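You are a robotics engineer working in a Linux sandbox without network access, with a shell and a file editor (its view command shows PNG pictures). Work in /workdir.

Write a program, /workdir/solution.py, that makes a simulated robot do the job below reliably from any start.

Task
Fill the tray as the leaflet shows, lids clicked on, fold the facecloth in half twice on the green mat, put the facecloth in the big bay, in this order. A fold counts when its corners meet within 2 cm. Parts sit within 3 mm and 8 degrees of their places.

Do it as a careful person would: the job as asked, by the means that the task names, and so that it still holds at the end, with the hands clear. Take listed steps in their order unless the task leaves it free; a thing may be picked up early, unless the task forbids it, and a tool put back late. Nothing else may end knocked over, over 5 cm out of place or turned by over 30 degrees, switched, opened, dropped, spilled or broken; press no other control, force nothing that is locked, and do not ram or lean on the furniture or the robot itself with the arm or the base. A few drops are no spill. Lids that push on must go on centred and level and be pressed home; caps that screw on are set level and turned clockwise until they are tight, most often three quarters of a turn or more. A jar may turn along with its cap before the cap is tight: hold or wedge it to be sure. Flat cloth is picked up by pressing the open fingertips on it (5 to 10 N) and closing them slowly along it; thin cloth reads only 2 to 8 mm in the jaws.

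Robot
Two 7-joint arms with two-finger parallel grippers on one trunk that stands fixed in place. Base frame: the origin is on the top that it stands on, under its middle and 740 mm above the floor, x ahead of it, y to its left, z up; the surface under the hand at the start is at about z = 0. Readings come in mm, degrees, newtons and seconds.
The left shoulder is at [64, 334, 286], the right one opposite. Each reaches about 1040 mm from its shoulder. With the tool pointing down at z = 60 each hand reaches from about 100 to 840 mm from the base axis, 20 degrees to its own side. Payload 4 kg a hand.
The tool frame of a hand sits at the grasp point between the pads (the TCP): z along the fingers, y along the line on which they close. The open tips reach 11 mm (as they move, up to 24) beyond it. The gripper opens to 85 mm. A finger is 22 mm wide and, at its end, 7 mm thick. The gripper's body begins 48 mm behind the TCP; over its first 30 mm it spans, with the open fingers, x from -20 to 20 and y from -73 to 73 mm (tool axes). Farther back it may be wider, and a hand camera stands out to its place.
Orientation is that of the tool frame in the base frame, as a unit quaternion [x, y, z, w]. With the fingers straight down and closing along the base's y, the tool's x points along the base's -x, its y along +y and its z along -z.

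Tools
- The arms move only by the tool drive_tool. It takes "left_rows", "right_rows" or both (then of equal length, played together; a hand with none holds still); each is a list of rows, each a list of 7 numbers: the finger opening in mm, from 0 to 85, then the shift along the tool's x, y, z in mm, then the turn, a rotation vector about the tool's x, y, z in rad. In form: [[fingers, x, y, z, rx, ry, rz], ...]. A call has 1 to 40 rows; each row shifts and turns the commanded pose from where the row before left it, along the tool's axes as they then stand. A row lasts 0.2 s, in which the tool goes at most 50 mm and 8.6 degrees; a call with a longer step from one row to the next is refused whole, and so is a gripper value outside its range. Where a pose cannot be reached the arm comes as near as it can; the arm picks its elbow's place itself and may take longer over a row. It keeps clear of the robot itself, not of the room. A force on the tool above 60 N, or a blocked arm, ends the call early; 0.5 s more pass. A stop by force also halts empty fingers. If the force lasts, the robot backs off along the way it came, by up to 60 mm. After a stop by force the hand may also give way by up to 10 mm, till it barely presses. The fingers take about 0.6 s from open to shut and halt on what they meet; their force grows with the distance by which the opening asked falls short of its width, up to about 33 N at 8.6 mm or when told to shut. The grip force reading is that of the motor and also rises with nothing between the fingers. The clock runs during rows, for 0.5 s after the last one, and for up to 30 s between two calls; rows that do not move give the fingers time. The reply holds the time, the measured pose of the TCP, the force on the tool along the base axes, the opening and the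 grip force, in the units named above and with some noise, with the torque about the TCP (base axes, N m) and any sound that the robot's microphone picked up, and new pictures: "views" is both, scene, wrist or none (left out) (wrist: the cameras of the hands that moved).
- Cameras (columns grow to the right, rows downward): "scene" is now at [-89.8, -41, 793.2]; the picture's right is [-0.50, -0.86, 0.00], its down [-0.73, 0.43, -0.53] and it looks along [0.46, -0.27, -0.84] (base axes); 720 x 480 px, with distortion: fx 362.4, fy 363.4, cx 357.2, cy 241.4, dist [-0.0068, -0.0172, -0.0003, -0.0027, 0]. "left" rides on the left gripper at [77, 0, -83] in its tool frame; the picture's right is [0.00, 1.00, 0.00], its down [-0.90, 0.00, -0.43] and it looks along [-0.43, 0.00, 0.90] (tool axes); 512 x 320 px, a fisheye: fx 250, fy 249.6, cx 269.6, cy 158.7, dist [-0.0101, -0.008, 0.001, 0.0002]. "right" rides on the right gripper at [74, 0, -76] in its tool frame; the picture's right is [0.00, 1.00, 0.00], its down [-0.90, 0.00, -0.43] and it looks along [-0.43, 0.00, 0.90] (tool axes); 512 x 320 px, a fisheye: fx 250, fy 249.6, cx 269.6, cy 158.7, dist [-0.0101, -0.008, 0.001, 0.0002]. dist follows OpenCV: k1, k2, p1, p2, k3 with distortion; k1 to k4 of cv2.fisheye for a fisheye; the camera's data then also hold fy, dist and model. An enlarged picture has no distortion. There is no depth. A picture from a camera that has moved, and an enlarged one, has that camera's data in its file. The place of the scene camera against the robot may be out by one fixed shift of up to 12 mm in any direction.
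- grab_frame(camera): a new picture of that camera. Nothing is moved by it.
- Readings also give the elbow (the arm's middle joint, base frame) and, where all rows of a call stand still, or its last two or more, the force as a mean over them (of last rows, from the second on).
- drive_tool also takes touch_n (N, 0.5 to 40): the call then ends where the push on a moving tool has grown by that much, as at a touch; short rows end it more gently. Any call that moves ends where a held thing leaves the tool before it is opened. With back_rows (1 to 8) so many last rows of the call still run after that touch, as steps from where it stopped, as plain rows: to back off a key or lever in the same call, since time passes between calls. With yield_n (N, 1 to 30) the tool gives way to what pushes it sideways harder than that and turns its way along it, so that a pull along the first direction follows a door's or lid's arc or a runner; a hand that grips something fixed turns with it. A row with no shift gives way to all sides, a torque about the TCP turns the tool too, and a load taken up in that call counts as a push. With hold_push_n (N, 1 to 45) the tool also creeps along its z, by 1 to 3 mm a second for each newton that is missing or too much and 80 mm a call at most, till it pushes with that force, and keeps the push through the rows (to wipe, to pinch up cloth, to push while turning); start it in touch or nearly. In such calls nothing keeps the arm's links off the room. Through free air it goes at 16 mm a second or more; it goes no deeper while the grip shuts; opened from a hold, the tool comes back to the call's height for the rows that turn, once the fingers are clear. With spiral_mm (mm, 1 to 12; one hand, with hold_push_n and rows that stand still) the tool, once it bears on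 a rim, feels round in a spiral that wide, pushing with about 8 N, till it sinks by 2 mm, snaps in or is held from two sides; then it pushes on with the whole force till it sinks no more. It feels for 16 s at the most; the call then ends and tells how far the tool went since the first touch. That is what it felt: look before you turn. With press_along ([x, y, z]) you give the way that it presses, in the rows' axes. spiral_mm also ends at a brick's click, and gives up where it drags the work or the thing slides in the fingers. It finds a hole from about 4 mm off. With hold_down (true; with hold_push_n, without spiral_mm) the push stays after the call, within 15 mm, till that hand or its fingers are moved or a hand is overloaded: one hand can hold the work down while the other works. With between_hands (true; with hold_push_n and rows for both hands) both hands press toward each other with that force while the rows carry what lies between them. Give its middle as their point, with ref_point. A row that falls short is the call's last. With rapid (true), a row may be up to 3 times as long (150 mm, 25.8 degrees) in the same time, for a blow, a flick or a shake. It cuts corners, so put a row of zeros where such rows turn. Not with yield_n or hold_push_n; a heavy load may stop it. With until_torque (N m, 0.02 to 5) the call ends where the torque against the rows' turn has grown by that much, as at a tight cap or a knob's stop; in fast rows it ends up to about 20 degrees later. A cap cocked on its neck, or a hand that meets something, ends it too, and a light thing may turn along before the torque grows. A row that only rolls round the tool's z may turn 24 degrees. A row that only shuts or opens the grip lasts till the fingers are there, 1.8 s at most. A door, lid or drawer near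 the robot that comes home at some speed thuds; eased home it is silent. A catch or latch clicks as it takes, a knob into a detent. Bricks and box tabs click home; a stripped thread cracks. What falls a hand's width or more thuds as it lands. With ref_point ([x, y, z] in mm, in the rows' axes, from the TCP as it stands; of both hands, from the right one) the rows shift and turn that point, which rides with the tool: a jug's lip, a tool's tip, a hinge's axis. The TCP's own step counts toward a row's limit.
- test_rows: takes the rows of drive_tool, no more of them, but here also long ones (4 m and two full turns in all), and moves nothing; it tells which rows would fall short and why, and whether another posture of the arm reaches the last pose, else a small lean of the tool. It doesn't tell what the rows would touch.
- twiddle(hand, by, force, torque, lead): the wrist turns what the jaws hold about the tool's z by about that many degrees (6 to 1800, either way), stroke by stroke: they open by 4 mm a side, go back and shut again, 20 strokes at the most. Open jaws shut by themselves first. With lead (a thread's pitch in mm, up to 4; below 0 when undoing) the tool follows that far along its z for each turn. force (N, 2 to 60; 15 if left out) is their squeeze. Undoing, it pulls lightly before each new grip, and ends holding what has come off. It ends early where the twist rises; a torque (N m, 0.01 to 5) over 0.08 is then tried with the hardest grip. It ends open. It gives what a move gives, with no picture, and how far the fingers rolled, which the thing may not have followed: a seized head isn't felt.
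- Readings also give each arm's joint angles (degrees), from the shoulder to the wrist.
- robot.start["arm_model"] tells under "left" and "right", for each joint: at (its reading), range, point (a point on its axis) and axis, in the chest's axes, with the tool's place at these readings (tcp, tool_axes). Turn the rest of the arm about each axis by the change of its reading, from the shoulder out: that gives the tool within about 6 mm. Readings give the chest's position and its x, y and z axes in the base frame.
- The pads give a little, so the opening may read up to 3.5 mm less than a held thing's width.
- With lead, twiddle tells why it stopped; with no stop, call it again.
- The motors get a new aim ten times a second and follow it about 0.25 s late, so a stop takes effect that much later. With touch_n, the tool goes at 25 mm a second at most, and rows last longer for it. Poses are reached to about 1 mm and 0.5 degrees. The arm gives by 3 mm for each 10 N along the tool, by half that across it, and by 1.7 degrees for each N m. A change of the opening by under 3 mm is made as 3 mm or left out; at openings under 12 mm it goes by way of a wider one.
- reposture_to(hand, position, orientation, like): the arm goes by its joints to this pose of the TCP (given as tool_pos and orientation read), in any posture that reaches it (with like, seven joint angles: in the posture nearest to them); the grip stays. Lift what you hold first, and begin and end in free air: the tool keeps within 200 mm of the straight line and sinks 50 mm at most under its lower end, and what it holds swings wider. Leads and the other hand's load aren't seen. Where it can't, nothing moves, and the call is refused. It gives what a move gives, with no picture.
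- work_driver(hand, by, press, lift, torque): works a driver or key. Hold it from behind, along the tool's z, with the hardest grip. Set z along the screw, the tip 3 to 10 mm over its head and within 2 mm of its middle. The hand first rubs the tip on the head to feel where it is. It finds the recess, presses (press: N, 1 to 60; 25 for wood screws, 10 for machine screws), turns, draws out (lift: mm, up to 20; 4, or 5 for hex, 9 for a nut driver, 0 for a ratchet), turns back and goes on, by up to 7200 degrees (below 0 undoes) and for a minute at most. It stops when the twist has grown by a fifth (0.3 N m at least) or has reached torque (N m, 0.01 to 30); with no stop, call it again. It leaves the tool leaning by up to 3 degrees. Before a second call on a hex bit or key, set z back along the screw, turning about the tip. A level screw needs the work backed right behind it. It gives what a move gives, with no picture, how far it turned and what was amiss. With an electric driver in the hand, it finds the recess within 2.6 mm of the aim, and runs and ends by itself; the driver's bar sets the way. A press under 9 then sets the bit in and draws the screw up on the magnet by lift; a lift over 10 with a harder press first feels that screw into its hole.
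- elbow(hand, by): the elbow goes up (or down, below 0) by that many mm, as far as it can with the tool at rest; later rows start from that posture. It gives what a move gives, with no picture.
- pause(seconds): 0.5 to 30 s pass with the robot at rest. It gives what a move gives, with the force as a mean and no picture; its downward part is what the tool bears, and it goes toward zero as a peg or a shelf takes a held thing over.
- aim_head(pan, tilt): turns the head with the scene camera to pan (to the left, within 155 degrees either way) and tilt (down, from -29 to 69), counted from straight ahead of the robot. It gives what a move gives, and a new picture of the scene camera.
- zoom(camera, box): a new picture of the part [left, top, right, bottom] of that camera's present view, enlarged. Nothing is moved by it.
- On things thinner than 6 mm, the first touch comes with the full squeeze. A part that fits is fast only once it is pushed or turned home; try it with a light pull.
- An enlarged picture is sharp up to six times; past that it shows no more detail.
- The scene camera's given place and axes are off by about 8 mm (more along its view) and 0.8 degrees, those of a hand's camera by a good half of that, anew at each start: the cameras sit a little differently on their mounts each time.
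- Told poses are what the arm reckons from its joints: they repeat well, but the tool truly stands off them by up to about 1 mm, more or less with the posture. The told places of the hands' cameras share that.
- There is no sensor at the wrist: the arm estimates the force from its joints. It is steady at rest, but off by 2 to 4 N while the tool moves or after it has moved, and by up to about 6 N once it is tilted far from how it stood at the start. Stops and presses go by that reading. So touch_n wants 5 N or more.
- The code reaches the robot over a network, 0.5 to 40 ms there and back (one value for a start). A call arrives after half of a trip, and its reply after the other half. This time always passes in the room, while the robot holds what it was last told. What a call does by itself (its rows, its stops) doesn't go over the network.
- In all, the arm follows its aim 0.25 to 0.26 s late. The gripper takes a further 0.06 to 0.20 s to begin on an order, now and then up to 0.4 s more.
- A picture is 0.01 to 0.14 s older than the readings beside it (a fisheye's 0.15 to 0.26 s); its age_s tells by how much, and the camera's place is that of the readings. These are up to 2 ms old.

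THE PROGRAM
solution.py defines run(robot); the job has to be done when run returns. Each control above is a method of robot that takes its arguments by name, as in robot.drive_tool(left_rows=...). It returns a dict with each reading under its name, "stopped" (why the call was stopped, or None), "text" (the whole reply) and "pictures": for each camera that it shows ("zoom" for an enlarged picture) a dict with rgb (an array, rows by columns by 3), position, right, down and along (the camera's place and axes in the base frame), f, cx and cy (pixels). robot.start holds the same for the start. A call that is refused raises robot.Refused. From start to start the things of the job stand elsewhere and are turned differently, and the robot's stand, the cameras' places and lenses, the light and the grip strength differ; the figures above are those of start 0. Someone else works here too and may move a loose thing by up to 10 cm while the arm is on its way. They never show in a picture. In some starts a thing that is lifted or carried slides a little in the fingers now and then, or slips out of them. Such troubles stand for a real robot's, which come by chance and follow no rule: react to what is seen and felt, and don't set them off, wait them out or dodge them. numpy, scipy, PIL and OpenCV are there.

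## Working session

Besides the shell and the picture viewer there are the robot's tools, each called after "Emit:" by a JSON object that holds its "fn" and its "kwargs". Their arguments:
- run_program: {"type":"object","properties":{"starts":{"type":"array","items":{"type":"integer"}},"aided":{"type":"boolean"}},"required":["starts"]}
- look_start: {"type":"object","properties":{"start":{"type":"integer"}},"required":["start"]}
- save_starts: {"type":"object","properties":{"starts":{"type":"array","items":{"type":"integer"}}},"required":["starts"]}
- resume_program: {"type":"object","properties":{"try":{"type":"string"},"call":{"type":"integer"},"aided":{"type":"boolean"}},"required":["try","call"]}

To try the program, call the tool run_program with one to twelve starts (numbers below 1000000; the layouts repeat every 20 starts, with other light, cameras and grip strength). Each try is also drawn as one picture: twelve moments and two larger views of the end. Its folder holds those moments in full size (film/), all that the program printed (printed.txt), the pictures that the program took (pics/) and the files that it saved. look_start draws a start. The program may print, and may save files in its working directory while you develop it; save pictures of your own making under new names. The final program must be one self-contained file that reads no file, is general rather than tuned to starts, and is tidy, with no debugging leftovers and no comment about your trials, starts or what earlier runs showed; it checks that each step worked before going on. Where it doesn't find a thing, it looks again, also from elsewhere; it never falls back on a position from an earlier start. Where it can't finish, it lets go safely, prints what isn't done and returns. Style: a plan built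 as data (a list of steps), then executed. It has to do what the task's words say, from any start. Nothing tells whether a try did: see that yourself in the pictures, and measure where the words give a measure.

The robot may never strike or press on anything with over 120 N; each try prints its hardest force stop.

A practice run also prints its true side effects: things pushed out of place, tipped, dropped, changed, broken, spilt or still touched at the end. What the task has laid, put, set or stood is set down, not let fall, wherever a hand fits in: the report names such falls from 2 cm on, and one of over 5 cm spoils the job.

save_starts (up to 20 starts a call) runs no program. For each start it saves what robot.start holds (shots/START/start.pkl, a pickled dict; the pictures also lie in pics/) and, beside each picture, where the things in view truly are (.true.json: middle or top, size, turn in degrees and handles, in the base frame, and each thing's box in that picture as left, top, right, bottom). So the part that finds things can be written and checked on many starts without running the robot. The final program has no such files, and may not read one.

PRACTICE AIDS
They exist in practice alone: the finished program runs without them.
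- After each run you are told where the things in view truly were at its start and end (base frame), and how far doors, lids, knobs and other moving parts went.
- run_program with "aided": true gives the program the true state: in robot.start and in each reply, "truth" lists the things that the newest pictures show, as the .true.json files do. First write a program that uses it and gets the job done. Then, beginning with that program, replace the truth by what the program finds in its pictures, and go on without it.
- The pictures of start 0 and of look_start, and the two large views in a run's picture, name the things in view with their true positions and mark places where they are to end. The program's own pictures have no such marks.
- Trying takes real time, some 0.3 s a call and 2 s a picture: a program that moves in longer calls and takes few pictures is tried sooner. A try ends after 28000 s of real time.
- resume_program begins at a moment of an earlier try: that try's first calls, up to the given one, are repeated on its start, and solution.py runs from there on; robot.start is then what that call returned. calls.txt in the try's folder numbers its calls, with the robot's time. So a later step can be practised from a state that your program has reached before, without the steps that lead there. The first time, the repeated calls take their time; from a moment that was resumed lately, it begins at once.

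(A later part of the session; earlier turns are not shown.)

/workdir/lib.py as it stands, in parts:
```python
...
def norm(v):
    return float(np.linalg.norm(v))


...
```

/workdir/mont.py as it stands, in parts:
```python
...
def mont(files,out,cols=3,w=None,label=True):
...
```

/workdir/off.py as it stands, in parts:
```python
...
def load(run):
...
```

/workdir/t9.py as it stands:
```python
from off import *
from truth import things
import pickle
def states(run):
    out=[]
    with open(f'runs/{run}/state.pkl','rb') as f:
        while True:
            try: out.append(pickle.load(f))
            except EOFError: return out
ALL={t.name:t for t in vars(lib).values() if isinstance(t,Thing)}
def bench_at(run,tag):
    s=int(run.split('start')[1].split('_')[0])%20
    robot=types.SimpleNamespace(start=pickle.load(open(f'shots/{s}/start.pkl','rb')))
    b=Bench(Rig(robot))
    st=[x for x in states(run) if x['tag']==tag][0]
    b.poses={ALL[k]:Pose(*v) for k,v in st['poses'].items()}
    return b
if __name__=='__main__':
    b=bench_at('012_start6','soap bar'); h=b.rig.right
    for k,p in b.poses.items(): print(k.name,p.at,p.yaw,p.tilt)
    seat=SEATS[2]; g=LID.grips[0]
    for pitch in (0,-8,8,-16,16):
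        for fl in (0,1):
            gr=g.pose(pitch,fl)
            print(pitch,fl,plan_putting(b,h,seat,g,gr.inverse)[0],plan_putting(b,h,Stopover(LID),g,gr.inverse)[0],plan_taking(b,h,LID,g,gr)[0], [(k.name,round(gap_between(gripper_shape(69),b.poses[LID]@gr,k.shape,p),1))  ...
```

```bash
cd /workdir && cat mont.py; cat sv.py | head -30; python3 - <<'EOF'
import cv2,glob,numpy as np
ims=[]
for s in range(1000,1012):
    im=cv2.imread(f'/workdir/runs/038_start{s}/film.png')
    fs=sorted(glob.glob(f'/workdir/runs/038_start{s}/pics/*_zoom.png'),key=lambda f:int(f.split('/')[-1].split('_')[0]))
    a=cv2.imread(fs[-1]); a=cv2.resize(a,(480,int(480*a.shape[0]/a.shape[1]))); b=np.zeros((320,480,3),np.uint8); b[:min(320,a.shape[0])]=a[:320]
    cv2.putText(b,str(s),(5,20),0,.7,(0,255,255),2); ims.append(b)
cv2.imwrite('/workdir/v/ends038.png',np.vstack([np.hstack(ims[i:i+3]) for i in range(0,12,3)]))
EOF
```

```text
import sys,cv2,numpy as np
def mont(files,out,cols=3,w=None,label=True):
    ims=[cv2.imread(f) if isinstance(f,str) else f for f in files]
    if w: ims=[cv2.resize(i,(w,int(i.shape[0]*w/i.shape[1])),interpolation=cv2.INTER_AREA) for i in ims]
    H=max(i.shape[0] for i in ims);W=max(i.shape[1] for i in ims)
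    cols=min(cols,len(ims))
    rows=(len(ims)+cols-1)//cols
    M=np.zeros((rows*H,cols*W,3),np.uint8)
    for k,i in enumerate(ims):
        i=i.copy()
        if label and isinstance(files[k],str): cv2.putText(i,files[k].split('/')[-1][:-4],(3,14),0,0.5,(0,255,255),1)
        M[k//cols*H:k//cols*H+i.shape[0],k%cols*W:k%cols*W+i.shape[1]]=i
    cv2.imwrite(out,M)
if __name__=='__main__':
    import os
    if os.path.exists('/workdir/v/m.png'): os.remove('/workdir/v/m.png')
    mont(sys.argv[3:],'/workdir/v/m.png',int(sys.argv[1]),int(sys.argv[2]))
"""sv.py COLS run:n,n ... raw views with true corners"""
from t9 import *
ims=[]
for arg in sys.argv[2:]:
    run,ns=arg.split(':'); run=run.replace('/','_start')
    for v in load(run):
        if str(v.n) in ns.split(','):
            im=v.rgb[:,:,::-1].copy()
            t=[t for t in v.truth or [] if t['name']=='facecloth']
            if t:
                for k,p in enumerate(v.project(np.array(t[0]['own_corners']))): cv2.circle(im,tuple(int(round(x)) for x in p),2,[(255,0,0),(0,255,255),(0,0,0),(255,255,0)][k],-1)
            cv2.putText(im,f'{run[9:]}:{v.n}',(3,14),0,0.5,(0,255,255),1); ims.append(im)
mont(ims,'v/m.png',int(sys.argv[1]),min(512,1560//int(sys.argv[1])))
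```

View /workdir/v/ends038.png

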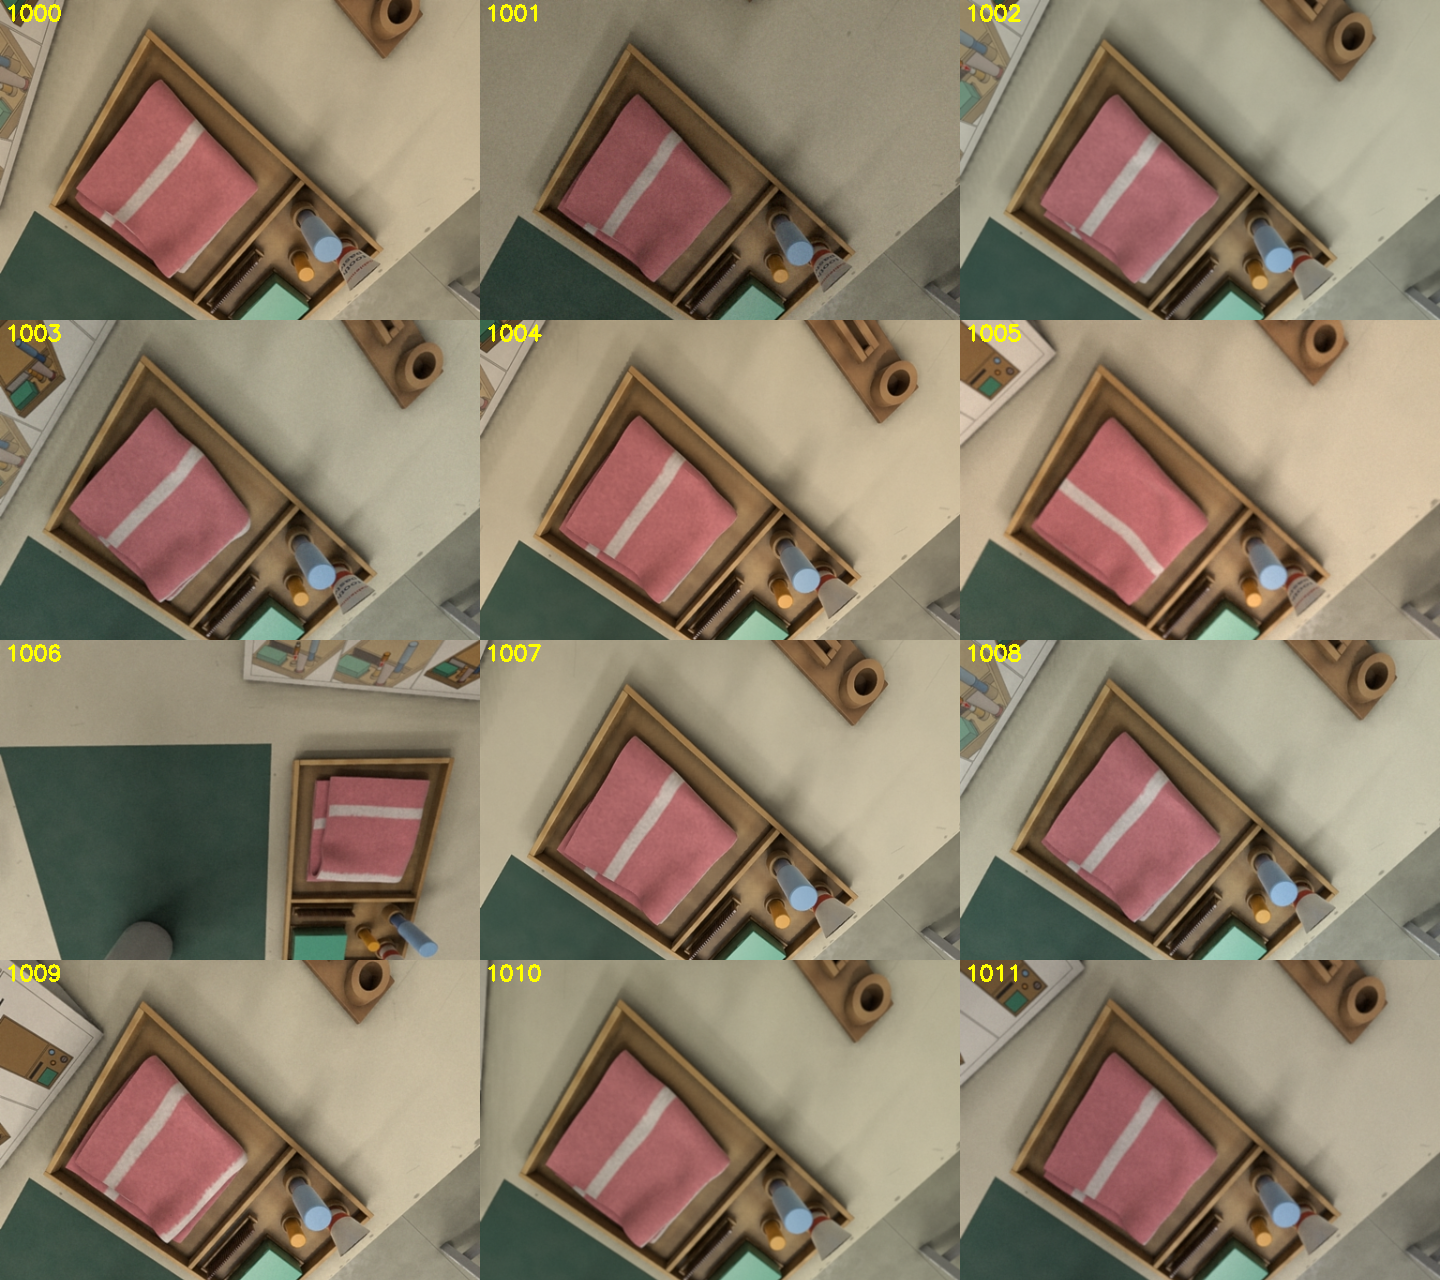

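```bash
cd /workdir && cat > zz.py <<'EOF'
"""zz.py run t0 t1 step cols w : zoom pictures between robot times"""
import sys,glob,cv2,json,numpy as np
from mont import mont
def zooms(run):
    fs=sorted(glob.glob(f'runs/{run}/pics/*_zoom.png'),key=lambda f:int(f.split('/')[-1].split('_')[0]))
    calls=[l.split() for l in open(f'runs/{run}/calls.txt')]
    z=[(int(c[0]),float(c[1])) for c in calls if c[3]=='zoom']
    return z,fs
if __name__=='__main__':
    run=sys.argv[1]; t0,t1=map(float,sys.argv[2:4]); step,cols,w=map(int,sys.argv[4:7])
    z,fs=zooms(run); print(len(z),len(fs))
    ims=[]
    for (n,t),f in [(a,b) for a,b in zip(z,fs) if t0<=a[1]<=t1][::step]:
        im=cv2.imread(f); im=cv2.resize(im,(w,int(im.shape[0]*w/im.shape[1])),interpolation=cv2.INTER_AREA); cv2.putText(im,f'{n} {t:.0f}s',(3,14),0,0.5,(0,255,255),1); ims.append(im)
    print(len(ims)); mont(ims,'v/m.png',cols)
EOF
python3 zz.py 038_start1006 250 620 1 6 260; grep -n "PATIENCE" solution.py
```

```text
374 374
40
1974:PATIENCE = 3000.0
2320:    while bench.rig.readings["t"] < PATIENCE:
```

View /workdir/v/m.png

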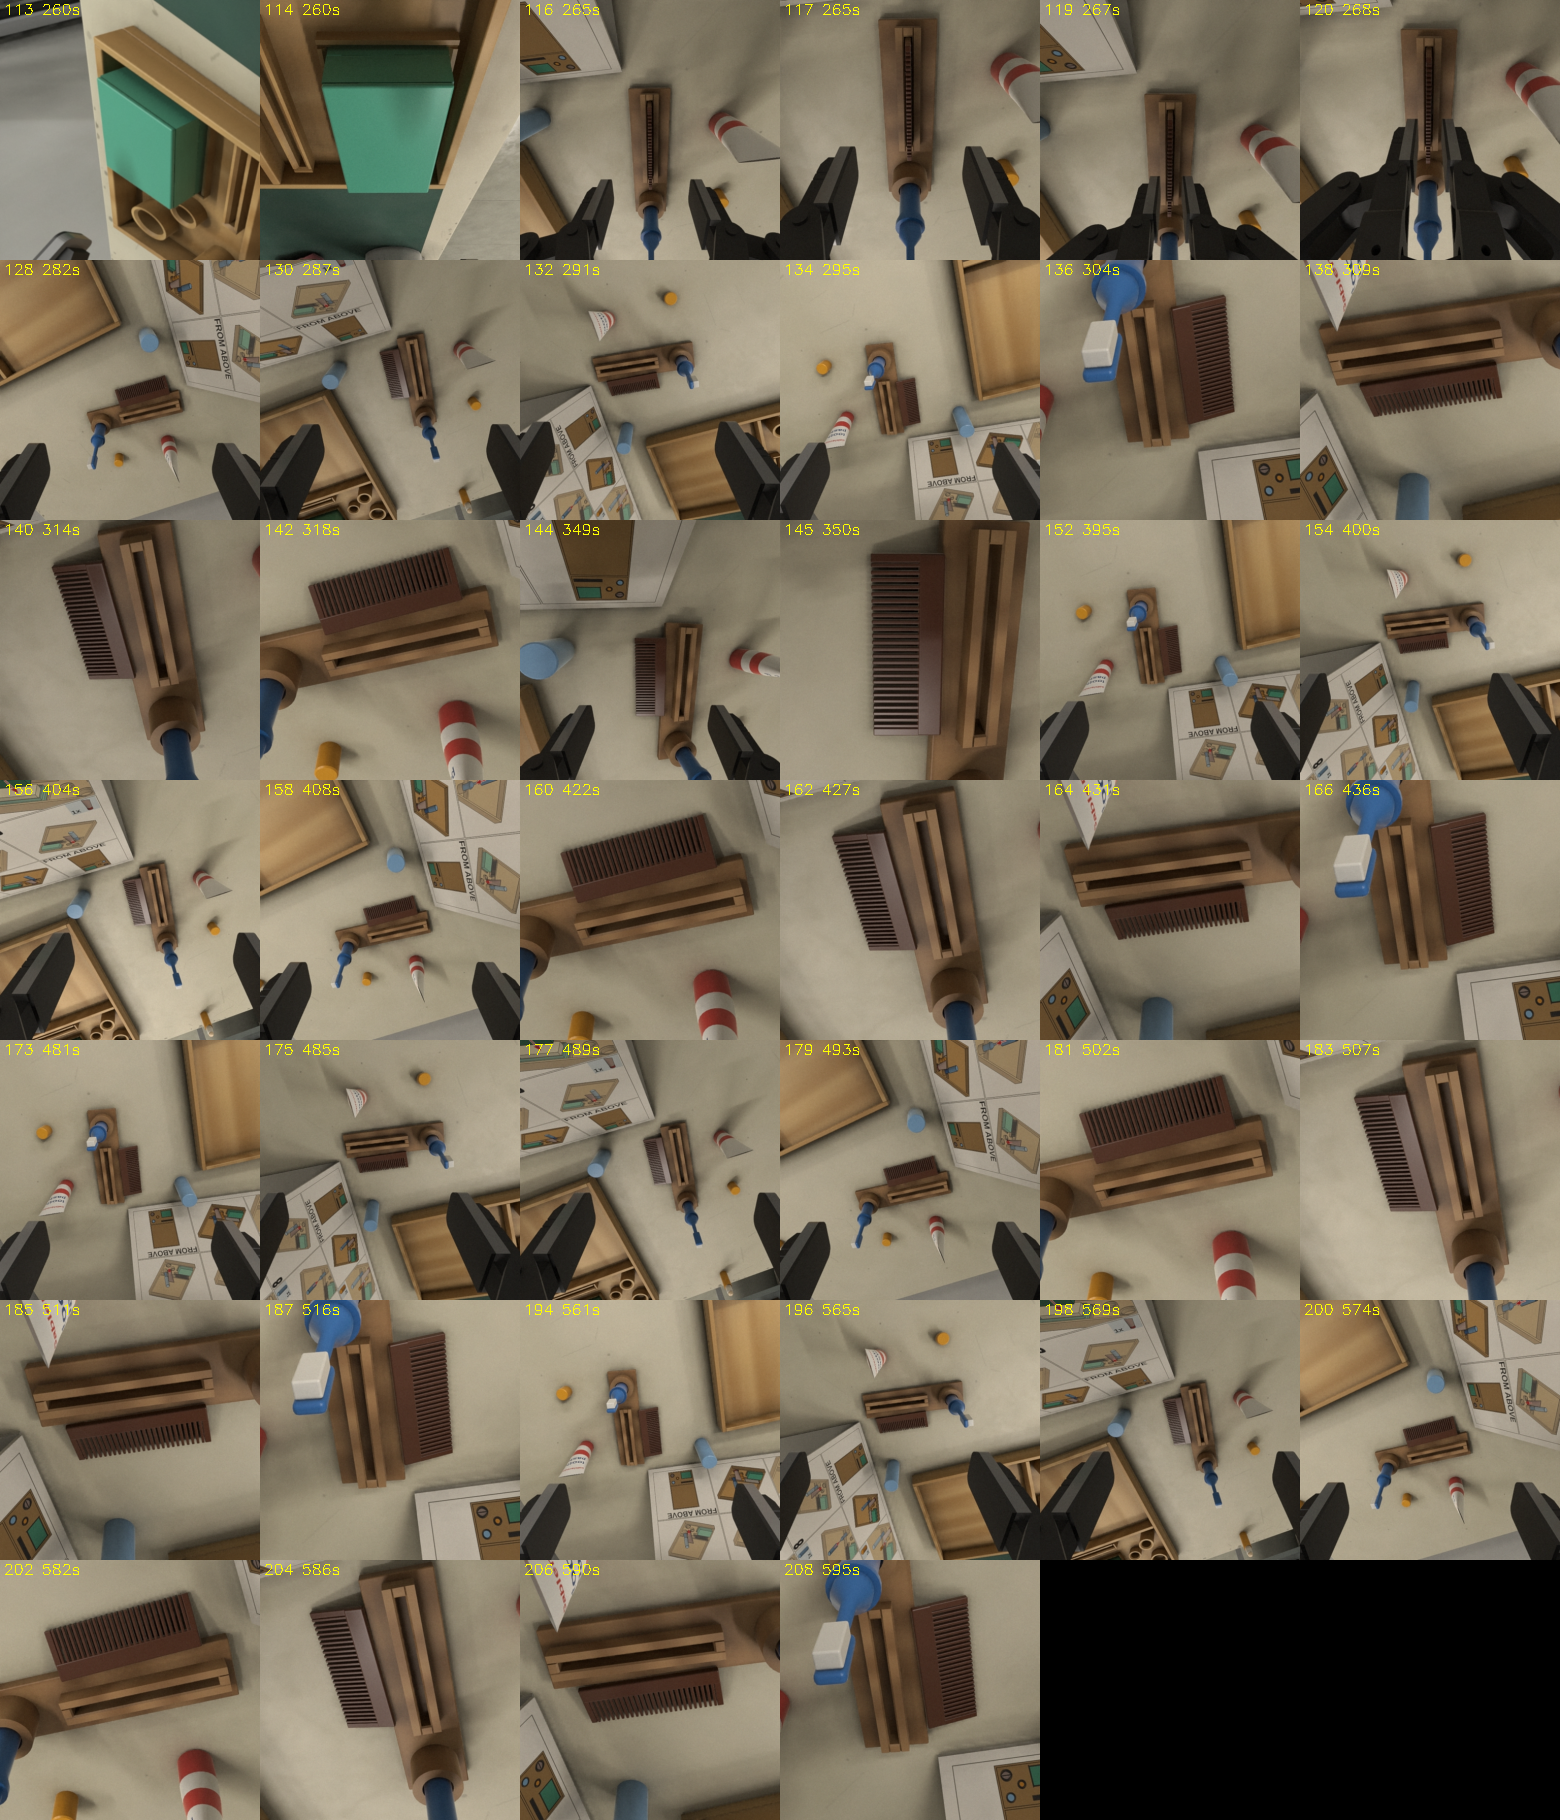

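```bash
cd /workdir && sed -n '/^def drag_free/,/^def put_in_place/p' solution.py; sed -n '/^class Taking/,/^def measure/p' solution.py;  sed -n '/^def choose_target/,/^def /p' solution.py; python3 zz.py 038_start1006 620 1620 3 7 220; sed -n 144,153p runs/038_start1006/calls.txt; sed -n 166,173p runs/038_start1006/calls.txt
```

```text
def drag_free(bench, hand, part):
    """Draws a part that lies too tight for the fingers toward open ground, with the shut fingertips pressed on it."""
    pose, shape = bench.poses[part], part.shape
    shifts = np.array([shift for shift in (grid(15, 15) if part.girths else grid(90, 15)) if shift.any()])

    def crowding(margin, share=1.0, above=0):
        relief = Relief(bench.others(part, MAT), margin)
        return (relief.lift(pose @ shape.crust + share * shifts[:, None]) - above).clip(0, 20)

    costs = (sum(crowding(margin) for margin in (6, 14, 24)) + crowding(80, above=65)
             + sum(5 * crowding(0, share, 3) for share in (0.3, 0.6, 1)) + 0.1 * np.linalg.norm(shifts, axis=1))
    lengthwise = shape.size * (shape.size == shape.size.max())
    spots = pose @ (shape.middle + np.array([[0], [0.25], [-0.25]]) * lengthwise) + UP * shape.size.min() / 2
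    tools = [Grip(spot, across, 0, corner=11).pose(pitch)
             for pitch in (0, 15, -15, 30, -30) for spot in spots for across in range(0, 360, 20)]
    tools = [tool for tool in tools if strain(bench, hand, tool, 0, part, 6) < 45]
    for shift, tool in itertools.product(shifts[np.argsort(costs)[:4]], tools):
        if all(strain(bench, hand, tool.shifted(shift * share), 0, part, 6) < 60 for share in (1, 0.6, 0.3)):
            hand.fingers = 0.0
            bench.travel(hand, tool.raised(25))
            hand.move(tool.raised(-10), speed=SLOW, touch_n=5)
            hand.press_down(7, 3)
            hand.shift(shift, speed=SLOW / 2, hold_push_n=7, press_along=(-UP @ tool.axes).tolist())
            hand.shift(UP * 60, speed=STEADY)
            break
    find_fallen(bench, part, spots[0])


def measure(bench, views, thing, reach, play=ON_TABLE, screens=(), needed=SEEN):
    """Refines a thing's noted pose in close views; tells whether it is still there."""
    pose, screens = bench.poses[thing], [*screens, *bench.others(thing)]
    starts = [pose @ standing(0, 0, 0, yaw) for yaw in ((0, -4, 4) if thing.period and reach > 3 else (0,))]
    poses = [refine(views, thing.shape, start, reach, play, screens, Pose(pose.at)) for start in starts]
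    scores = [match(views[-1:], thing, found, screens=screens)[0] for found in poses]
    if max(scores) < needed:
        return False
    bench.note(thing, poses[np.argmax(scores)])
    return True


def close_look(hand, thing, pose, spare=12):
    return hand.look(pose @ thing.shape.middle, thing.shape.radius + spare)


def both_look(rig, thing, pose, spare):
    return [close_look(hand, thing, pose, spare) for hand in (rig.left, rig.right)]


def pose_in_hand(bench, views, part, held):
    """Measures how the part sits in the fingers, starting from how it sat before. The left camera sees the comb nearly
    end on, so a small shift along the comb counts only as far as the hand's own camera bears it out."""
    tool, screens = views[-1].tool, bench.others()
    pads, expected = tool @ Pose((0, 0, tip_reach(views[-1].opening) - 6)), tool @ held
    slides = grid(16, 2)[:, [0, 2, 1]] @ pads.axes.T
    swung = [pads @ Pose(axes=turn([0, np.radians(a), 0])) @ pads.inverse @ expected for a in range(-30, 31, 3)]
    scores = np.array([match(views, part, pose, slides, 1.5, screens) for pose in swung])
    which, slide = np.unravel_index(scores.argmax(), scores.shape)
    poses = [refine(views, part.shape, pose, 2, (3, 1, 3, 2, 3, 2), screens, pads)
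             for pose in (expected, swung[which].shifted(slides[slide]))]
    kept, slid = (match(views, part, pose, tolerance=0.5, screens=screens)[0] for pose in poses)
    found, along = poses[int(slid > kept + 0.02)] if max(kept, slid) > 0.35 else expected, pads.axes[:, 0]
    shift = (found.at - expected.at) @ pads.axes
    if part is COMB and found.angle_to(expected) < 4 and np.all(np.abs(shift) < [7, 3, 2.5]):
        own = refine(views[-1:], part.shape, expected, 2, (3, 1, 0.3, 2, 0.3, 2), screens, pads)
        found = found.shifted(along * (np.median([0, shift[0], (own.at - expected.at) @ along]) - shift[0]))
    return tool.inverse @ found


def check_hold(hand, grip):
    if hand.width < max(0.8, grip.width - 8.5):
        raise Slipped


def top_of(part, pose):
    return (pose @ part.shape.corners)[:, 2].max()


def take(bench, hand, seat):
    """Grips the part; returns the grip and the part's pose in the hand, or None if that has to be tried anew."""
    part, pose = seat.part, bench.poses[seat.part]
    in_holder = bench.carriers.get(part) is HOLDER
    mark = HOLDER if part is COMB and in_holder else part
    play = LOOSE if (in_holder and part is BRUSH) or np.abs(pose.axes[2]).max() < 0.99999 else ON_TABLE
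    has_fallen = not in_holder and (pose.tilt > 1 or part in bench.carriers)
    needed = GLIMPSED if has_fallen or mark in bench.faint else SEEN
    views = []
    for clearance, spare, reach in ((70, 38, 2 if has_fallen else 6), (32, 0, 1.5)):
        taking = plan_grasp(bench, hand, seat)[1]
        if taking is None:
            return None
        hand.fingers = min(taking.opening + spare, 85.0)
        rise = max(top_of(part, pose) + clearance - taking.tool.at[2], clearance)
        bench.travel(hand, hand.drawn_in(taking.tool.shifted(taking.way * rise)))
        if keep_track(bench, hand.look()):
            return None
        views.append(close_look(hand, mark, bench.poses[mark]))
        relative = bench.poses[part].inverse @ taking.tool.at
        if not measure(bench, views, mark, reach, play, needed=needed):
            find_again(bench, HOLDER if in_holder else part)
            return None
    above, tool, grip = hand.pose, Pose(bench.poses[part] @ relative, taking.tool.axes), taking.grip
    hand.move(tool, speed=SLOW, touch_n=8)
    if norm(hand.pose.at - tool.at) < 3:
        hand.settle_at(tool, 0.5)
        hand.set_fingers(max(0.0, grip.width - 12), rows=4, rest=2)
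        if max(0.8, grip.width - 8.5) < hand.width < grip.width + 5:
            del bench.poses[part]
            bench.carriers.pop(part, None)
            return grip, taking.grasp.inverse
        hand.set_fingers(taking.opening)
    hand.move(above, speed=STEADY)
    if needed == GLIMPSED:
        find_again(bench, mark)
    return None


def track_tray(bench, screens=()):
    """Measures the tray, which is loose, with both cameras; tells whether it is about where it was."""
    rig, last = bench.rig, bench.poses[TRAY]
    views = [hand.look(last @ [0, -100, 20], 125) for hand in (rig.right, rig.left)]
    hidden_by = [*screens, *bench.others(TRAY)]
    turned = [last @ standing(0, -100) @ standing(0, 0, 0, yaw) @ standing(0, 100) for yaw in (0, -2, 2)]
    scores = np.array([match(views, TRAY, pose, grid(12, 1), 1.2, hidden_by) for pose in turned])
    which, slide = np.unravel_index(scores.argmax(), scores.shape)
    bench.note(TRAY, turned[which].shifted(grid(12, 1)[slide]))
    found = measure(bench, views, TRAY, 1.5, screens=screens)
    if found and norm(bench.poses[TRAY].at - last.at) < 4:
        return True
    if not bench.spot([rig.left.look(last.at, 300), rig.right.look()], TRAY, last.at, 130):
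        raise StepFailed("the tray was not found again")
    return False


def slide_in(hand, seat, tool, fall, feel_round):
    """Lowers the part into its seat by feel; tells whether it went all the way."""
    def short():
        return hand.pose.at[2] - tool.at[2] - fall > seat.leeway

    clicks = hand.rig.clicks
    hand.settle_at(tool.raised(seat.depth + 5), 0.3)
    for force in (7, 9, 12):
        reply = hand.move(tool.raised(fall or -0.4 * force), speed=SLOW, touch_n=force)
        if not short():
            break
    if short() and feel_round:
        hand.press_down(10, 3, spiral_mm=2)
    for force in (14, 27):
        if seat.clicks and hand.rig.clicks == clicks and not short():
            hand.move(tool.raised(-0.4 * force), speed=SLOW, touch_n=force)
    return not short()


def put(bench, hand, seat, grip, held):
    """Carries the held part to its seat, or to the big bay if the seat does not suit, and lets it go there."""
    part = seat.part
    for attempt in range(8):
        check_hold(hand, grip)
        tool = plan_putting(bench, hand, seat, grip, held)[1] if attempt != 5 else None
        for axes in (UPRIGHT, (hand.pose @ held).axes):
            if tool is None:
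                seat = in_big_bay(part, axes)
                tool = plan_putting(bench, hand, seat, grip, held)[1]
        if tool is None:
            break
        bench.travel(hand, tool.raised(seat.depth + 12), (part, held), CARRYING)
        check_hold(hand, grip)
        views = both_look(bench.rig, part, hand.pose.raised(-10) @ held, 25)
        held = pose_in_hand(bench, views, part, held)
        load = [(part.shape, hand.pose @ held)]
        if not track_tray(bench, load) or (
                seat.base is not TRAY and not measure(bench, views[::-1], seat.base, 1.5, IN_SEAT, load, GLIMPSED)):
            continue
        aimed = min((goal @ held.inverse for goal in seat.goals(bench)),
                    key=lambda pose: tool.angle_to(pose) + 99 * (norm(pose.at - tool.at) > 28))
        if aimed.angle_to(tool) > 12 or plan_putting(bench, hand, seat, grip, held)[1] is None:
            continue
        if slide_in(hand, seat, aimed, release_height(bench, hand, aimed, opened(grip, 2.5), seat), attempt > 1):
            check_hold(hand, grip)
            bench.poses[part], bench.carriers[part] = aimed @ held, TRAY
            hand.set_fingers(opened(grip, 2.5), rows=2)
            hand.shift(UP * (top_of(part, aimed @ held) - aimed.at[2] + 39), speed=STEADY)
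            return
        hand.move(aimed.raised(seat.depth + 12), speed=SLOW)
    raise StepFailed(f"the {part.name} could not be set down")


def is_seated(bench, hand, seat):
    """Looks whether the part sits in its place."""
    part = seat.part
    if not seat.has_part(bench):
        return False
    hand.shift(UP * 45, fingers=60, rest=2)
    if not measure(bench, both_look(bench.rig, part, bench.poses[part], 15), part, 2.5, LOOSE, needed=GLIMPSED):
        return False
    pose = bench.poses[part]
    goal = min(seat.goals(bench), key=pose.angle_to)
    return norm(pose @ part.shape.middle - goal @ part.shape.middle) < 3 and (
        pose.angle_to(goal) if part.period else pose.tilt) < 6


def put_in_place(bench, seat):
class Taking:
    """How to take a part: the grip, its pose on the part, the hand's pose, its opening and where it comes from."""
    grip: Grip
    grasp: Pose
    tool: Pose
    opening: float
    way: np.ndarray


def plan_taking(bench, hand, part, grip, grasp, best=np.inf):
    """The strain and the way to take a part with this grasp, or None; where it is tight, the hand may lean or rise."""
    choice = None
    for square in (pose @ grasp for pose in part.alike(bench.poses[part])):
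        tips = square @ Pose((0, 0, tip_reach(grip.width) - 6))
        way = unit(UP - square.axes[:, 1] * square.axes[2, 1])
        for lean in (0, 3, -3, 6, -6, 9, -9, 12, -12) if part.period else (0,):
            leaning = tips @ Pose(axes=turn([np.radians(lean), 0, 0])) @ tips.inverse @ square
            for spare, rise, cost in ((6, 0, 0), (2.5, 0, 14), (2, 3, 25)):
                tool, opening = leaning.shifted(way * rise), opened(grip, spare + abs(lean) * 0.1)
                cost += 2.5 * abs(lean) + 0.03 * abs(hand.roll(tool) - hand.roll(hand.pose))
                if cost + slant_strain(tool) < best and rise <= grip.rise:
                    cost += strain(bench, hand, tool, opening, part, 10, way)
                    if cost < best:
                        best, choice = cost, Taking(grip, grasp, tool, opening, way)
    return best, choice


def plan_grasp(bench, hand, seat, best=np.inf):
    """The strain and the way to take a part that suits taking and seating it best, or None."""
    part, pose, options, choice = seat.part, bench.poses[seat.part], [], None
    ends, flips = (part.alike(pose), seat.goals(bench)[:2]), {False, bool(part.period)}
    for (rank, grip), flipped, pitch in itertools.product(enumerate(part.grips_at(pose)), flips, range(-140, 141, 4)):
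        grasp = grip.pose(pitch, flipped)
        slants = [min(slant_strain(end @ grasp) for end in poses) for poses in ends]
        options.append((6 * rank + sum(slants), 6 * rank, slants[0], grip, grasp))
    for least, cost, least_taking, grip, grasp in sorted(options, key=lambda option: option[0]):
        if 1.1 * least < best:
            putting, tool = plan_putting(bench, hand, seat, grip, grasp.inverse, best - cost - least_taking)
            if tool:
                effort, taking = plan_taking(bench, hand, part, grip, grasp, best - cost - putting)
                if taking:
                    best, choice = cost + putting + effort, taking
    return best, choice


def choose_target(bench, hand, seat):
    """The part's seat, or a stopover where no grasp suits both ends of the way; None if it cannot be gripped at all."""
    best, choice = np.inf, None
    for target, detour in [(seat, 0), *stopovers(seat, bench.poses[seat.part])]:
        if detour < best and (target is seat or not target.has_part(bench)):
            cost, taking = plan_grasp(bench, hand, target, best - detour)
            if taking:
                best, choice = cost + detour, target
    return choice


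def drag_free(bench, hand, part):
    """Draws a part that lies too tight for the fingers toward open ground, with the shut fingertips pressed on it."""
    pose, shape = bench.poses[part], part.shape
    shifts = np.array([shift for shift in (grid(15, 15) if part.girths else grid(90, 15)) if shift.any()])

    def crowding(margin, share=1.0, above=0):
        relief = Relief(bench.others(part, MAT), margin)
        return (relief.lift(pose @ shape.crust + share * shifts[:, None]) - above).clip(0, 20)

    costs = (sum(crowding(margin) for margin in (6, 14, 24)) + crowding(80, above=65)
             + sum(5 * crowding(0, share, 3) for share in (0.3, 0.6, 1)) + 0.1 * np.linalg.norm(shifts, axis=1))
    lengthwise = shape.size * (shape.size == shape.size.max())
    spots = pose @ (shape.middle + np.array([[0], [0.25], [-0.25]]) * lengthwise) + UP * shape.size.min() / 2
    tools = [Grip(spot, across, 0, corner=11).pose(pitch)
             for pitch in (0, 15, -15, 30, -30) for spot in spots for across in range(0, 360, 20)]
    tools = [tool for tool in tools if strain(bench, hand, tool, 0, part, 6) < 45]
    for shift, tool in itertools.product(shifts[np.argsort(costs)[:4]], tools):
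        if all(strain(bench, hand, tool.shifted(shift * share), 0, part, 6) < 60 for share in (1, 0.6, 0.3)):
            hand.fingers = 0.0
            bench.travel(hand, tool.raised(25))
            hand.move(tool.raised(-10), speed=SLOW, touch_n=5)
            hand.press_down(7, 3)
            hand.shift(shift, speed=SLOW / 2, hold_push_n=7, press_along=(-UP @ tool.axes).tolist())
            hand.shift(UP * 60, speed=STEADY)
            break
    find_fallen(bench, part, spots[0])


def measure(bench, views, thing, reach, play=ON_TABLE, screens=(), needed=SEEN):
def choose_target(bench, hand, seat):
    """The part's seat, or a stopover where no grasp suits both ends of the way; None if it cannot be gripped at all."""
    best, choice = np.inf, None
    for target, detour in [(seat, 0), *stopovers(seat, bench.poses[seat.part])]:
        if detour < best and (target is seat or not target.has_part(bench)):
            cost, taking = plan_grasp(bench, hand, target, best - detour)
            if taking:
                best, choice = cost + detour, target
    return choice


def drag_free(bench, hand, part):
374 374
49
144 349.3 s zoom
145 349.6 s zoom
146 384.5 s drive_tool
147 386.4 s drive_tool
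148 387.5 s drive_tool
149 389.5 s drive_tool
150 391.2 s drive_tool
151 395.3 s drive_tool
152 395.3 s zoom
153 399.6 s drive_tool
166 435.9 s zoom
167 469.9 s drive_tool
168 471.6 s drive_tool
169 472.8 s drive_tool
170 474.7 s drive_tool
171 476.4 s drive_tool
172 480.5 s drive_tool
173 480.6 s zoom
```

View /workdir/v/m.png

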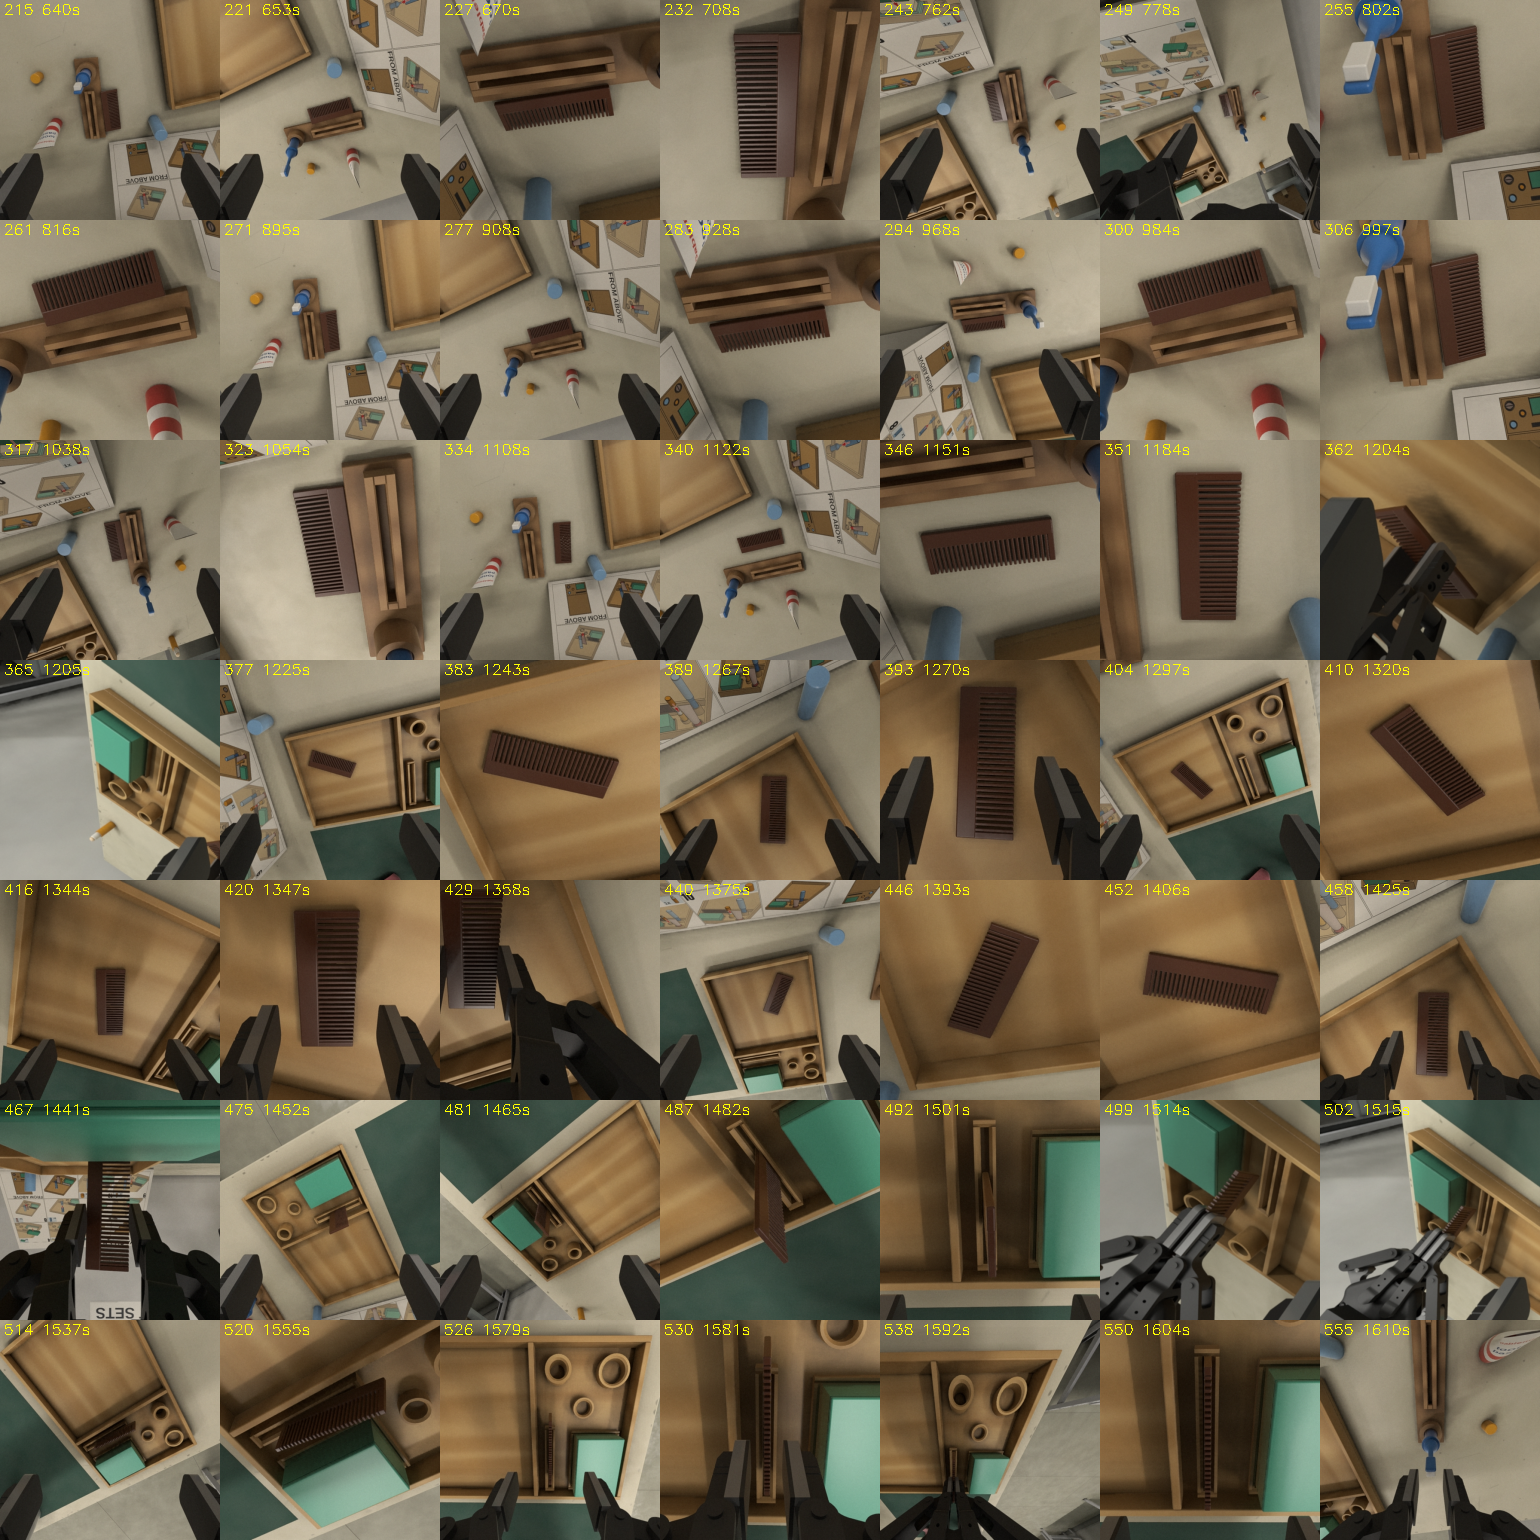

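```bash
cd /workdir && for s in 1000 1001 1002 1003 1004 1005 1006 1007 1008 1009 1010 1011; do d=runs/038_start$s; echo $s $(stat -c %y $d/pics/000_left.png | cut -c12-19) $(stat -c %y $d/pics/$(ls -t $d/pics | head -1) | cut -c12-19) $(stat -c %y $d/printed.txt | cut -c12-19) $(tail -1 $d/calls.txt); done; diff src_bak_037/g_cloth.py src_bak_038pre/g_cloth.py; cat > zy.py <<'EOF'
from zz import *
# pictures of corner checks: square on the mat and stowed
ims=[]
for s in (1002,1005,1006,1009):
    run=f'038_start{s}'; z,fs=zooms(run)
    for (n,t),f in zip(z,fs):
        j=json.load(open(f[:-4]+'.json')); p=np.array(j['position']); a=np.array(j['along']); g=p-a*p[2]/a[2]
        if t>500 and np.linalg.norm(g[:2]-[447,-425])<12 and p[2]>300: 
            print(s,n,t,p,g.round(),j['f'])
EOF
python3 zy.py
```

```text
1000 00:00:00 00:00:00 03:54:45 378 691.3 s drive_tool
1001 00:00:00 00:00:00 03:58:13 375 694.6 s drive_tool
1002 00:00:00 00:00:00 05:15:29 796 1674.9 s drive_tool
1003 00:00:00 00:00:00 03:57:37 381 717.2 s drive_tool
1004 00:00:00 00:00:00 03:56:22 380 704.0 s drive_tool
1005 00:00:00 00:00:00 04:24:09 510 1028.2 s drive_tool
1006 00:00:00 00:00:00 05:57:48 1229 3068.8 s drive_tool
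1007 00:00:00 00:00:00 04:13:30 549 1159.0 s drive_tool
1008 00:00:00 00:00:00 03:58:53 383 711.6 s drive_tool
1009 00:00:00 00:00:00 04:44:32 615 1273.4 s drive_tool
1010 00:00:00 00:00:00 04:15:05 525 993.2 s drive_tool
1011 00:00:00 00:00:00 03:54:55 383 701.9 s drive_tool
205c205
< SHEAR = 7.0     # The first fold is laid this far aside, since the second one shifts the layers the other way.
---
> SHEAR = 8.0     # The first fold is laid this far aside, since the second one shifts the layers the other way.
518c518
<     for way in ([(-135, 105), (-88, 68), (-58, 36)], [(-37, 23)], [(-32, 18)]):
---
>     for way in ([(-135, 105), (-88, 68), (-58, 36)], [(-36, 23)], [(-30, 18)]):
591,592c591,592
<     way = [(right_end - 66, 50), (right_end - 110, 94), (left_end + 148, 107), (left_end + 90, 78), (left_end + 45, 34)]
<     lead(bench, {right: hem @ [(x, -59, z) for x, z in way]}, [facing_of(bench, right)], CARRYING, rest=2)
---
>     way = [(right_end - 66, 50), (right_end - 110, 94), (left_end + 148, 107), (left_end + 91, 78), (left_end + 47, 34)]
>     lead(bench, {right: hem @ [(x, -58, z) for x, z in way]}, [facing_of(bench, right)], CARRYING, rest=2)
```

```bash
cd /workdir && python3 zz.py 038_start1007 100 900 3 8 190
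```

```text
213 213
60
```

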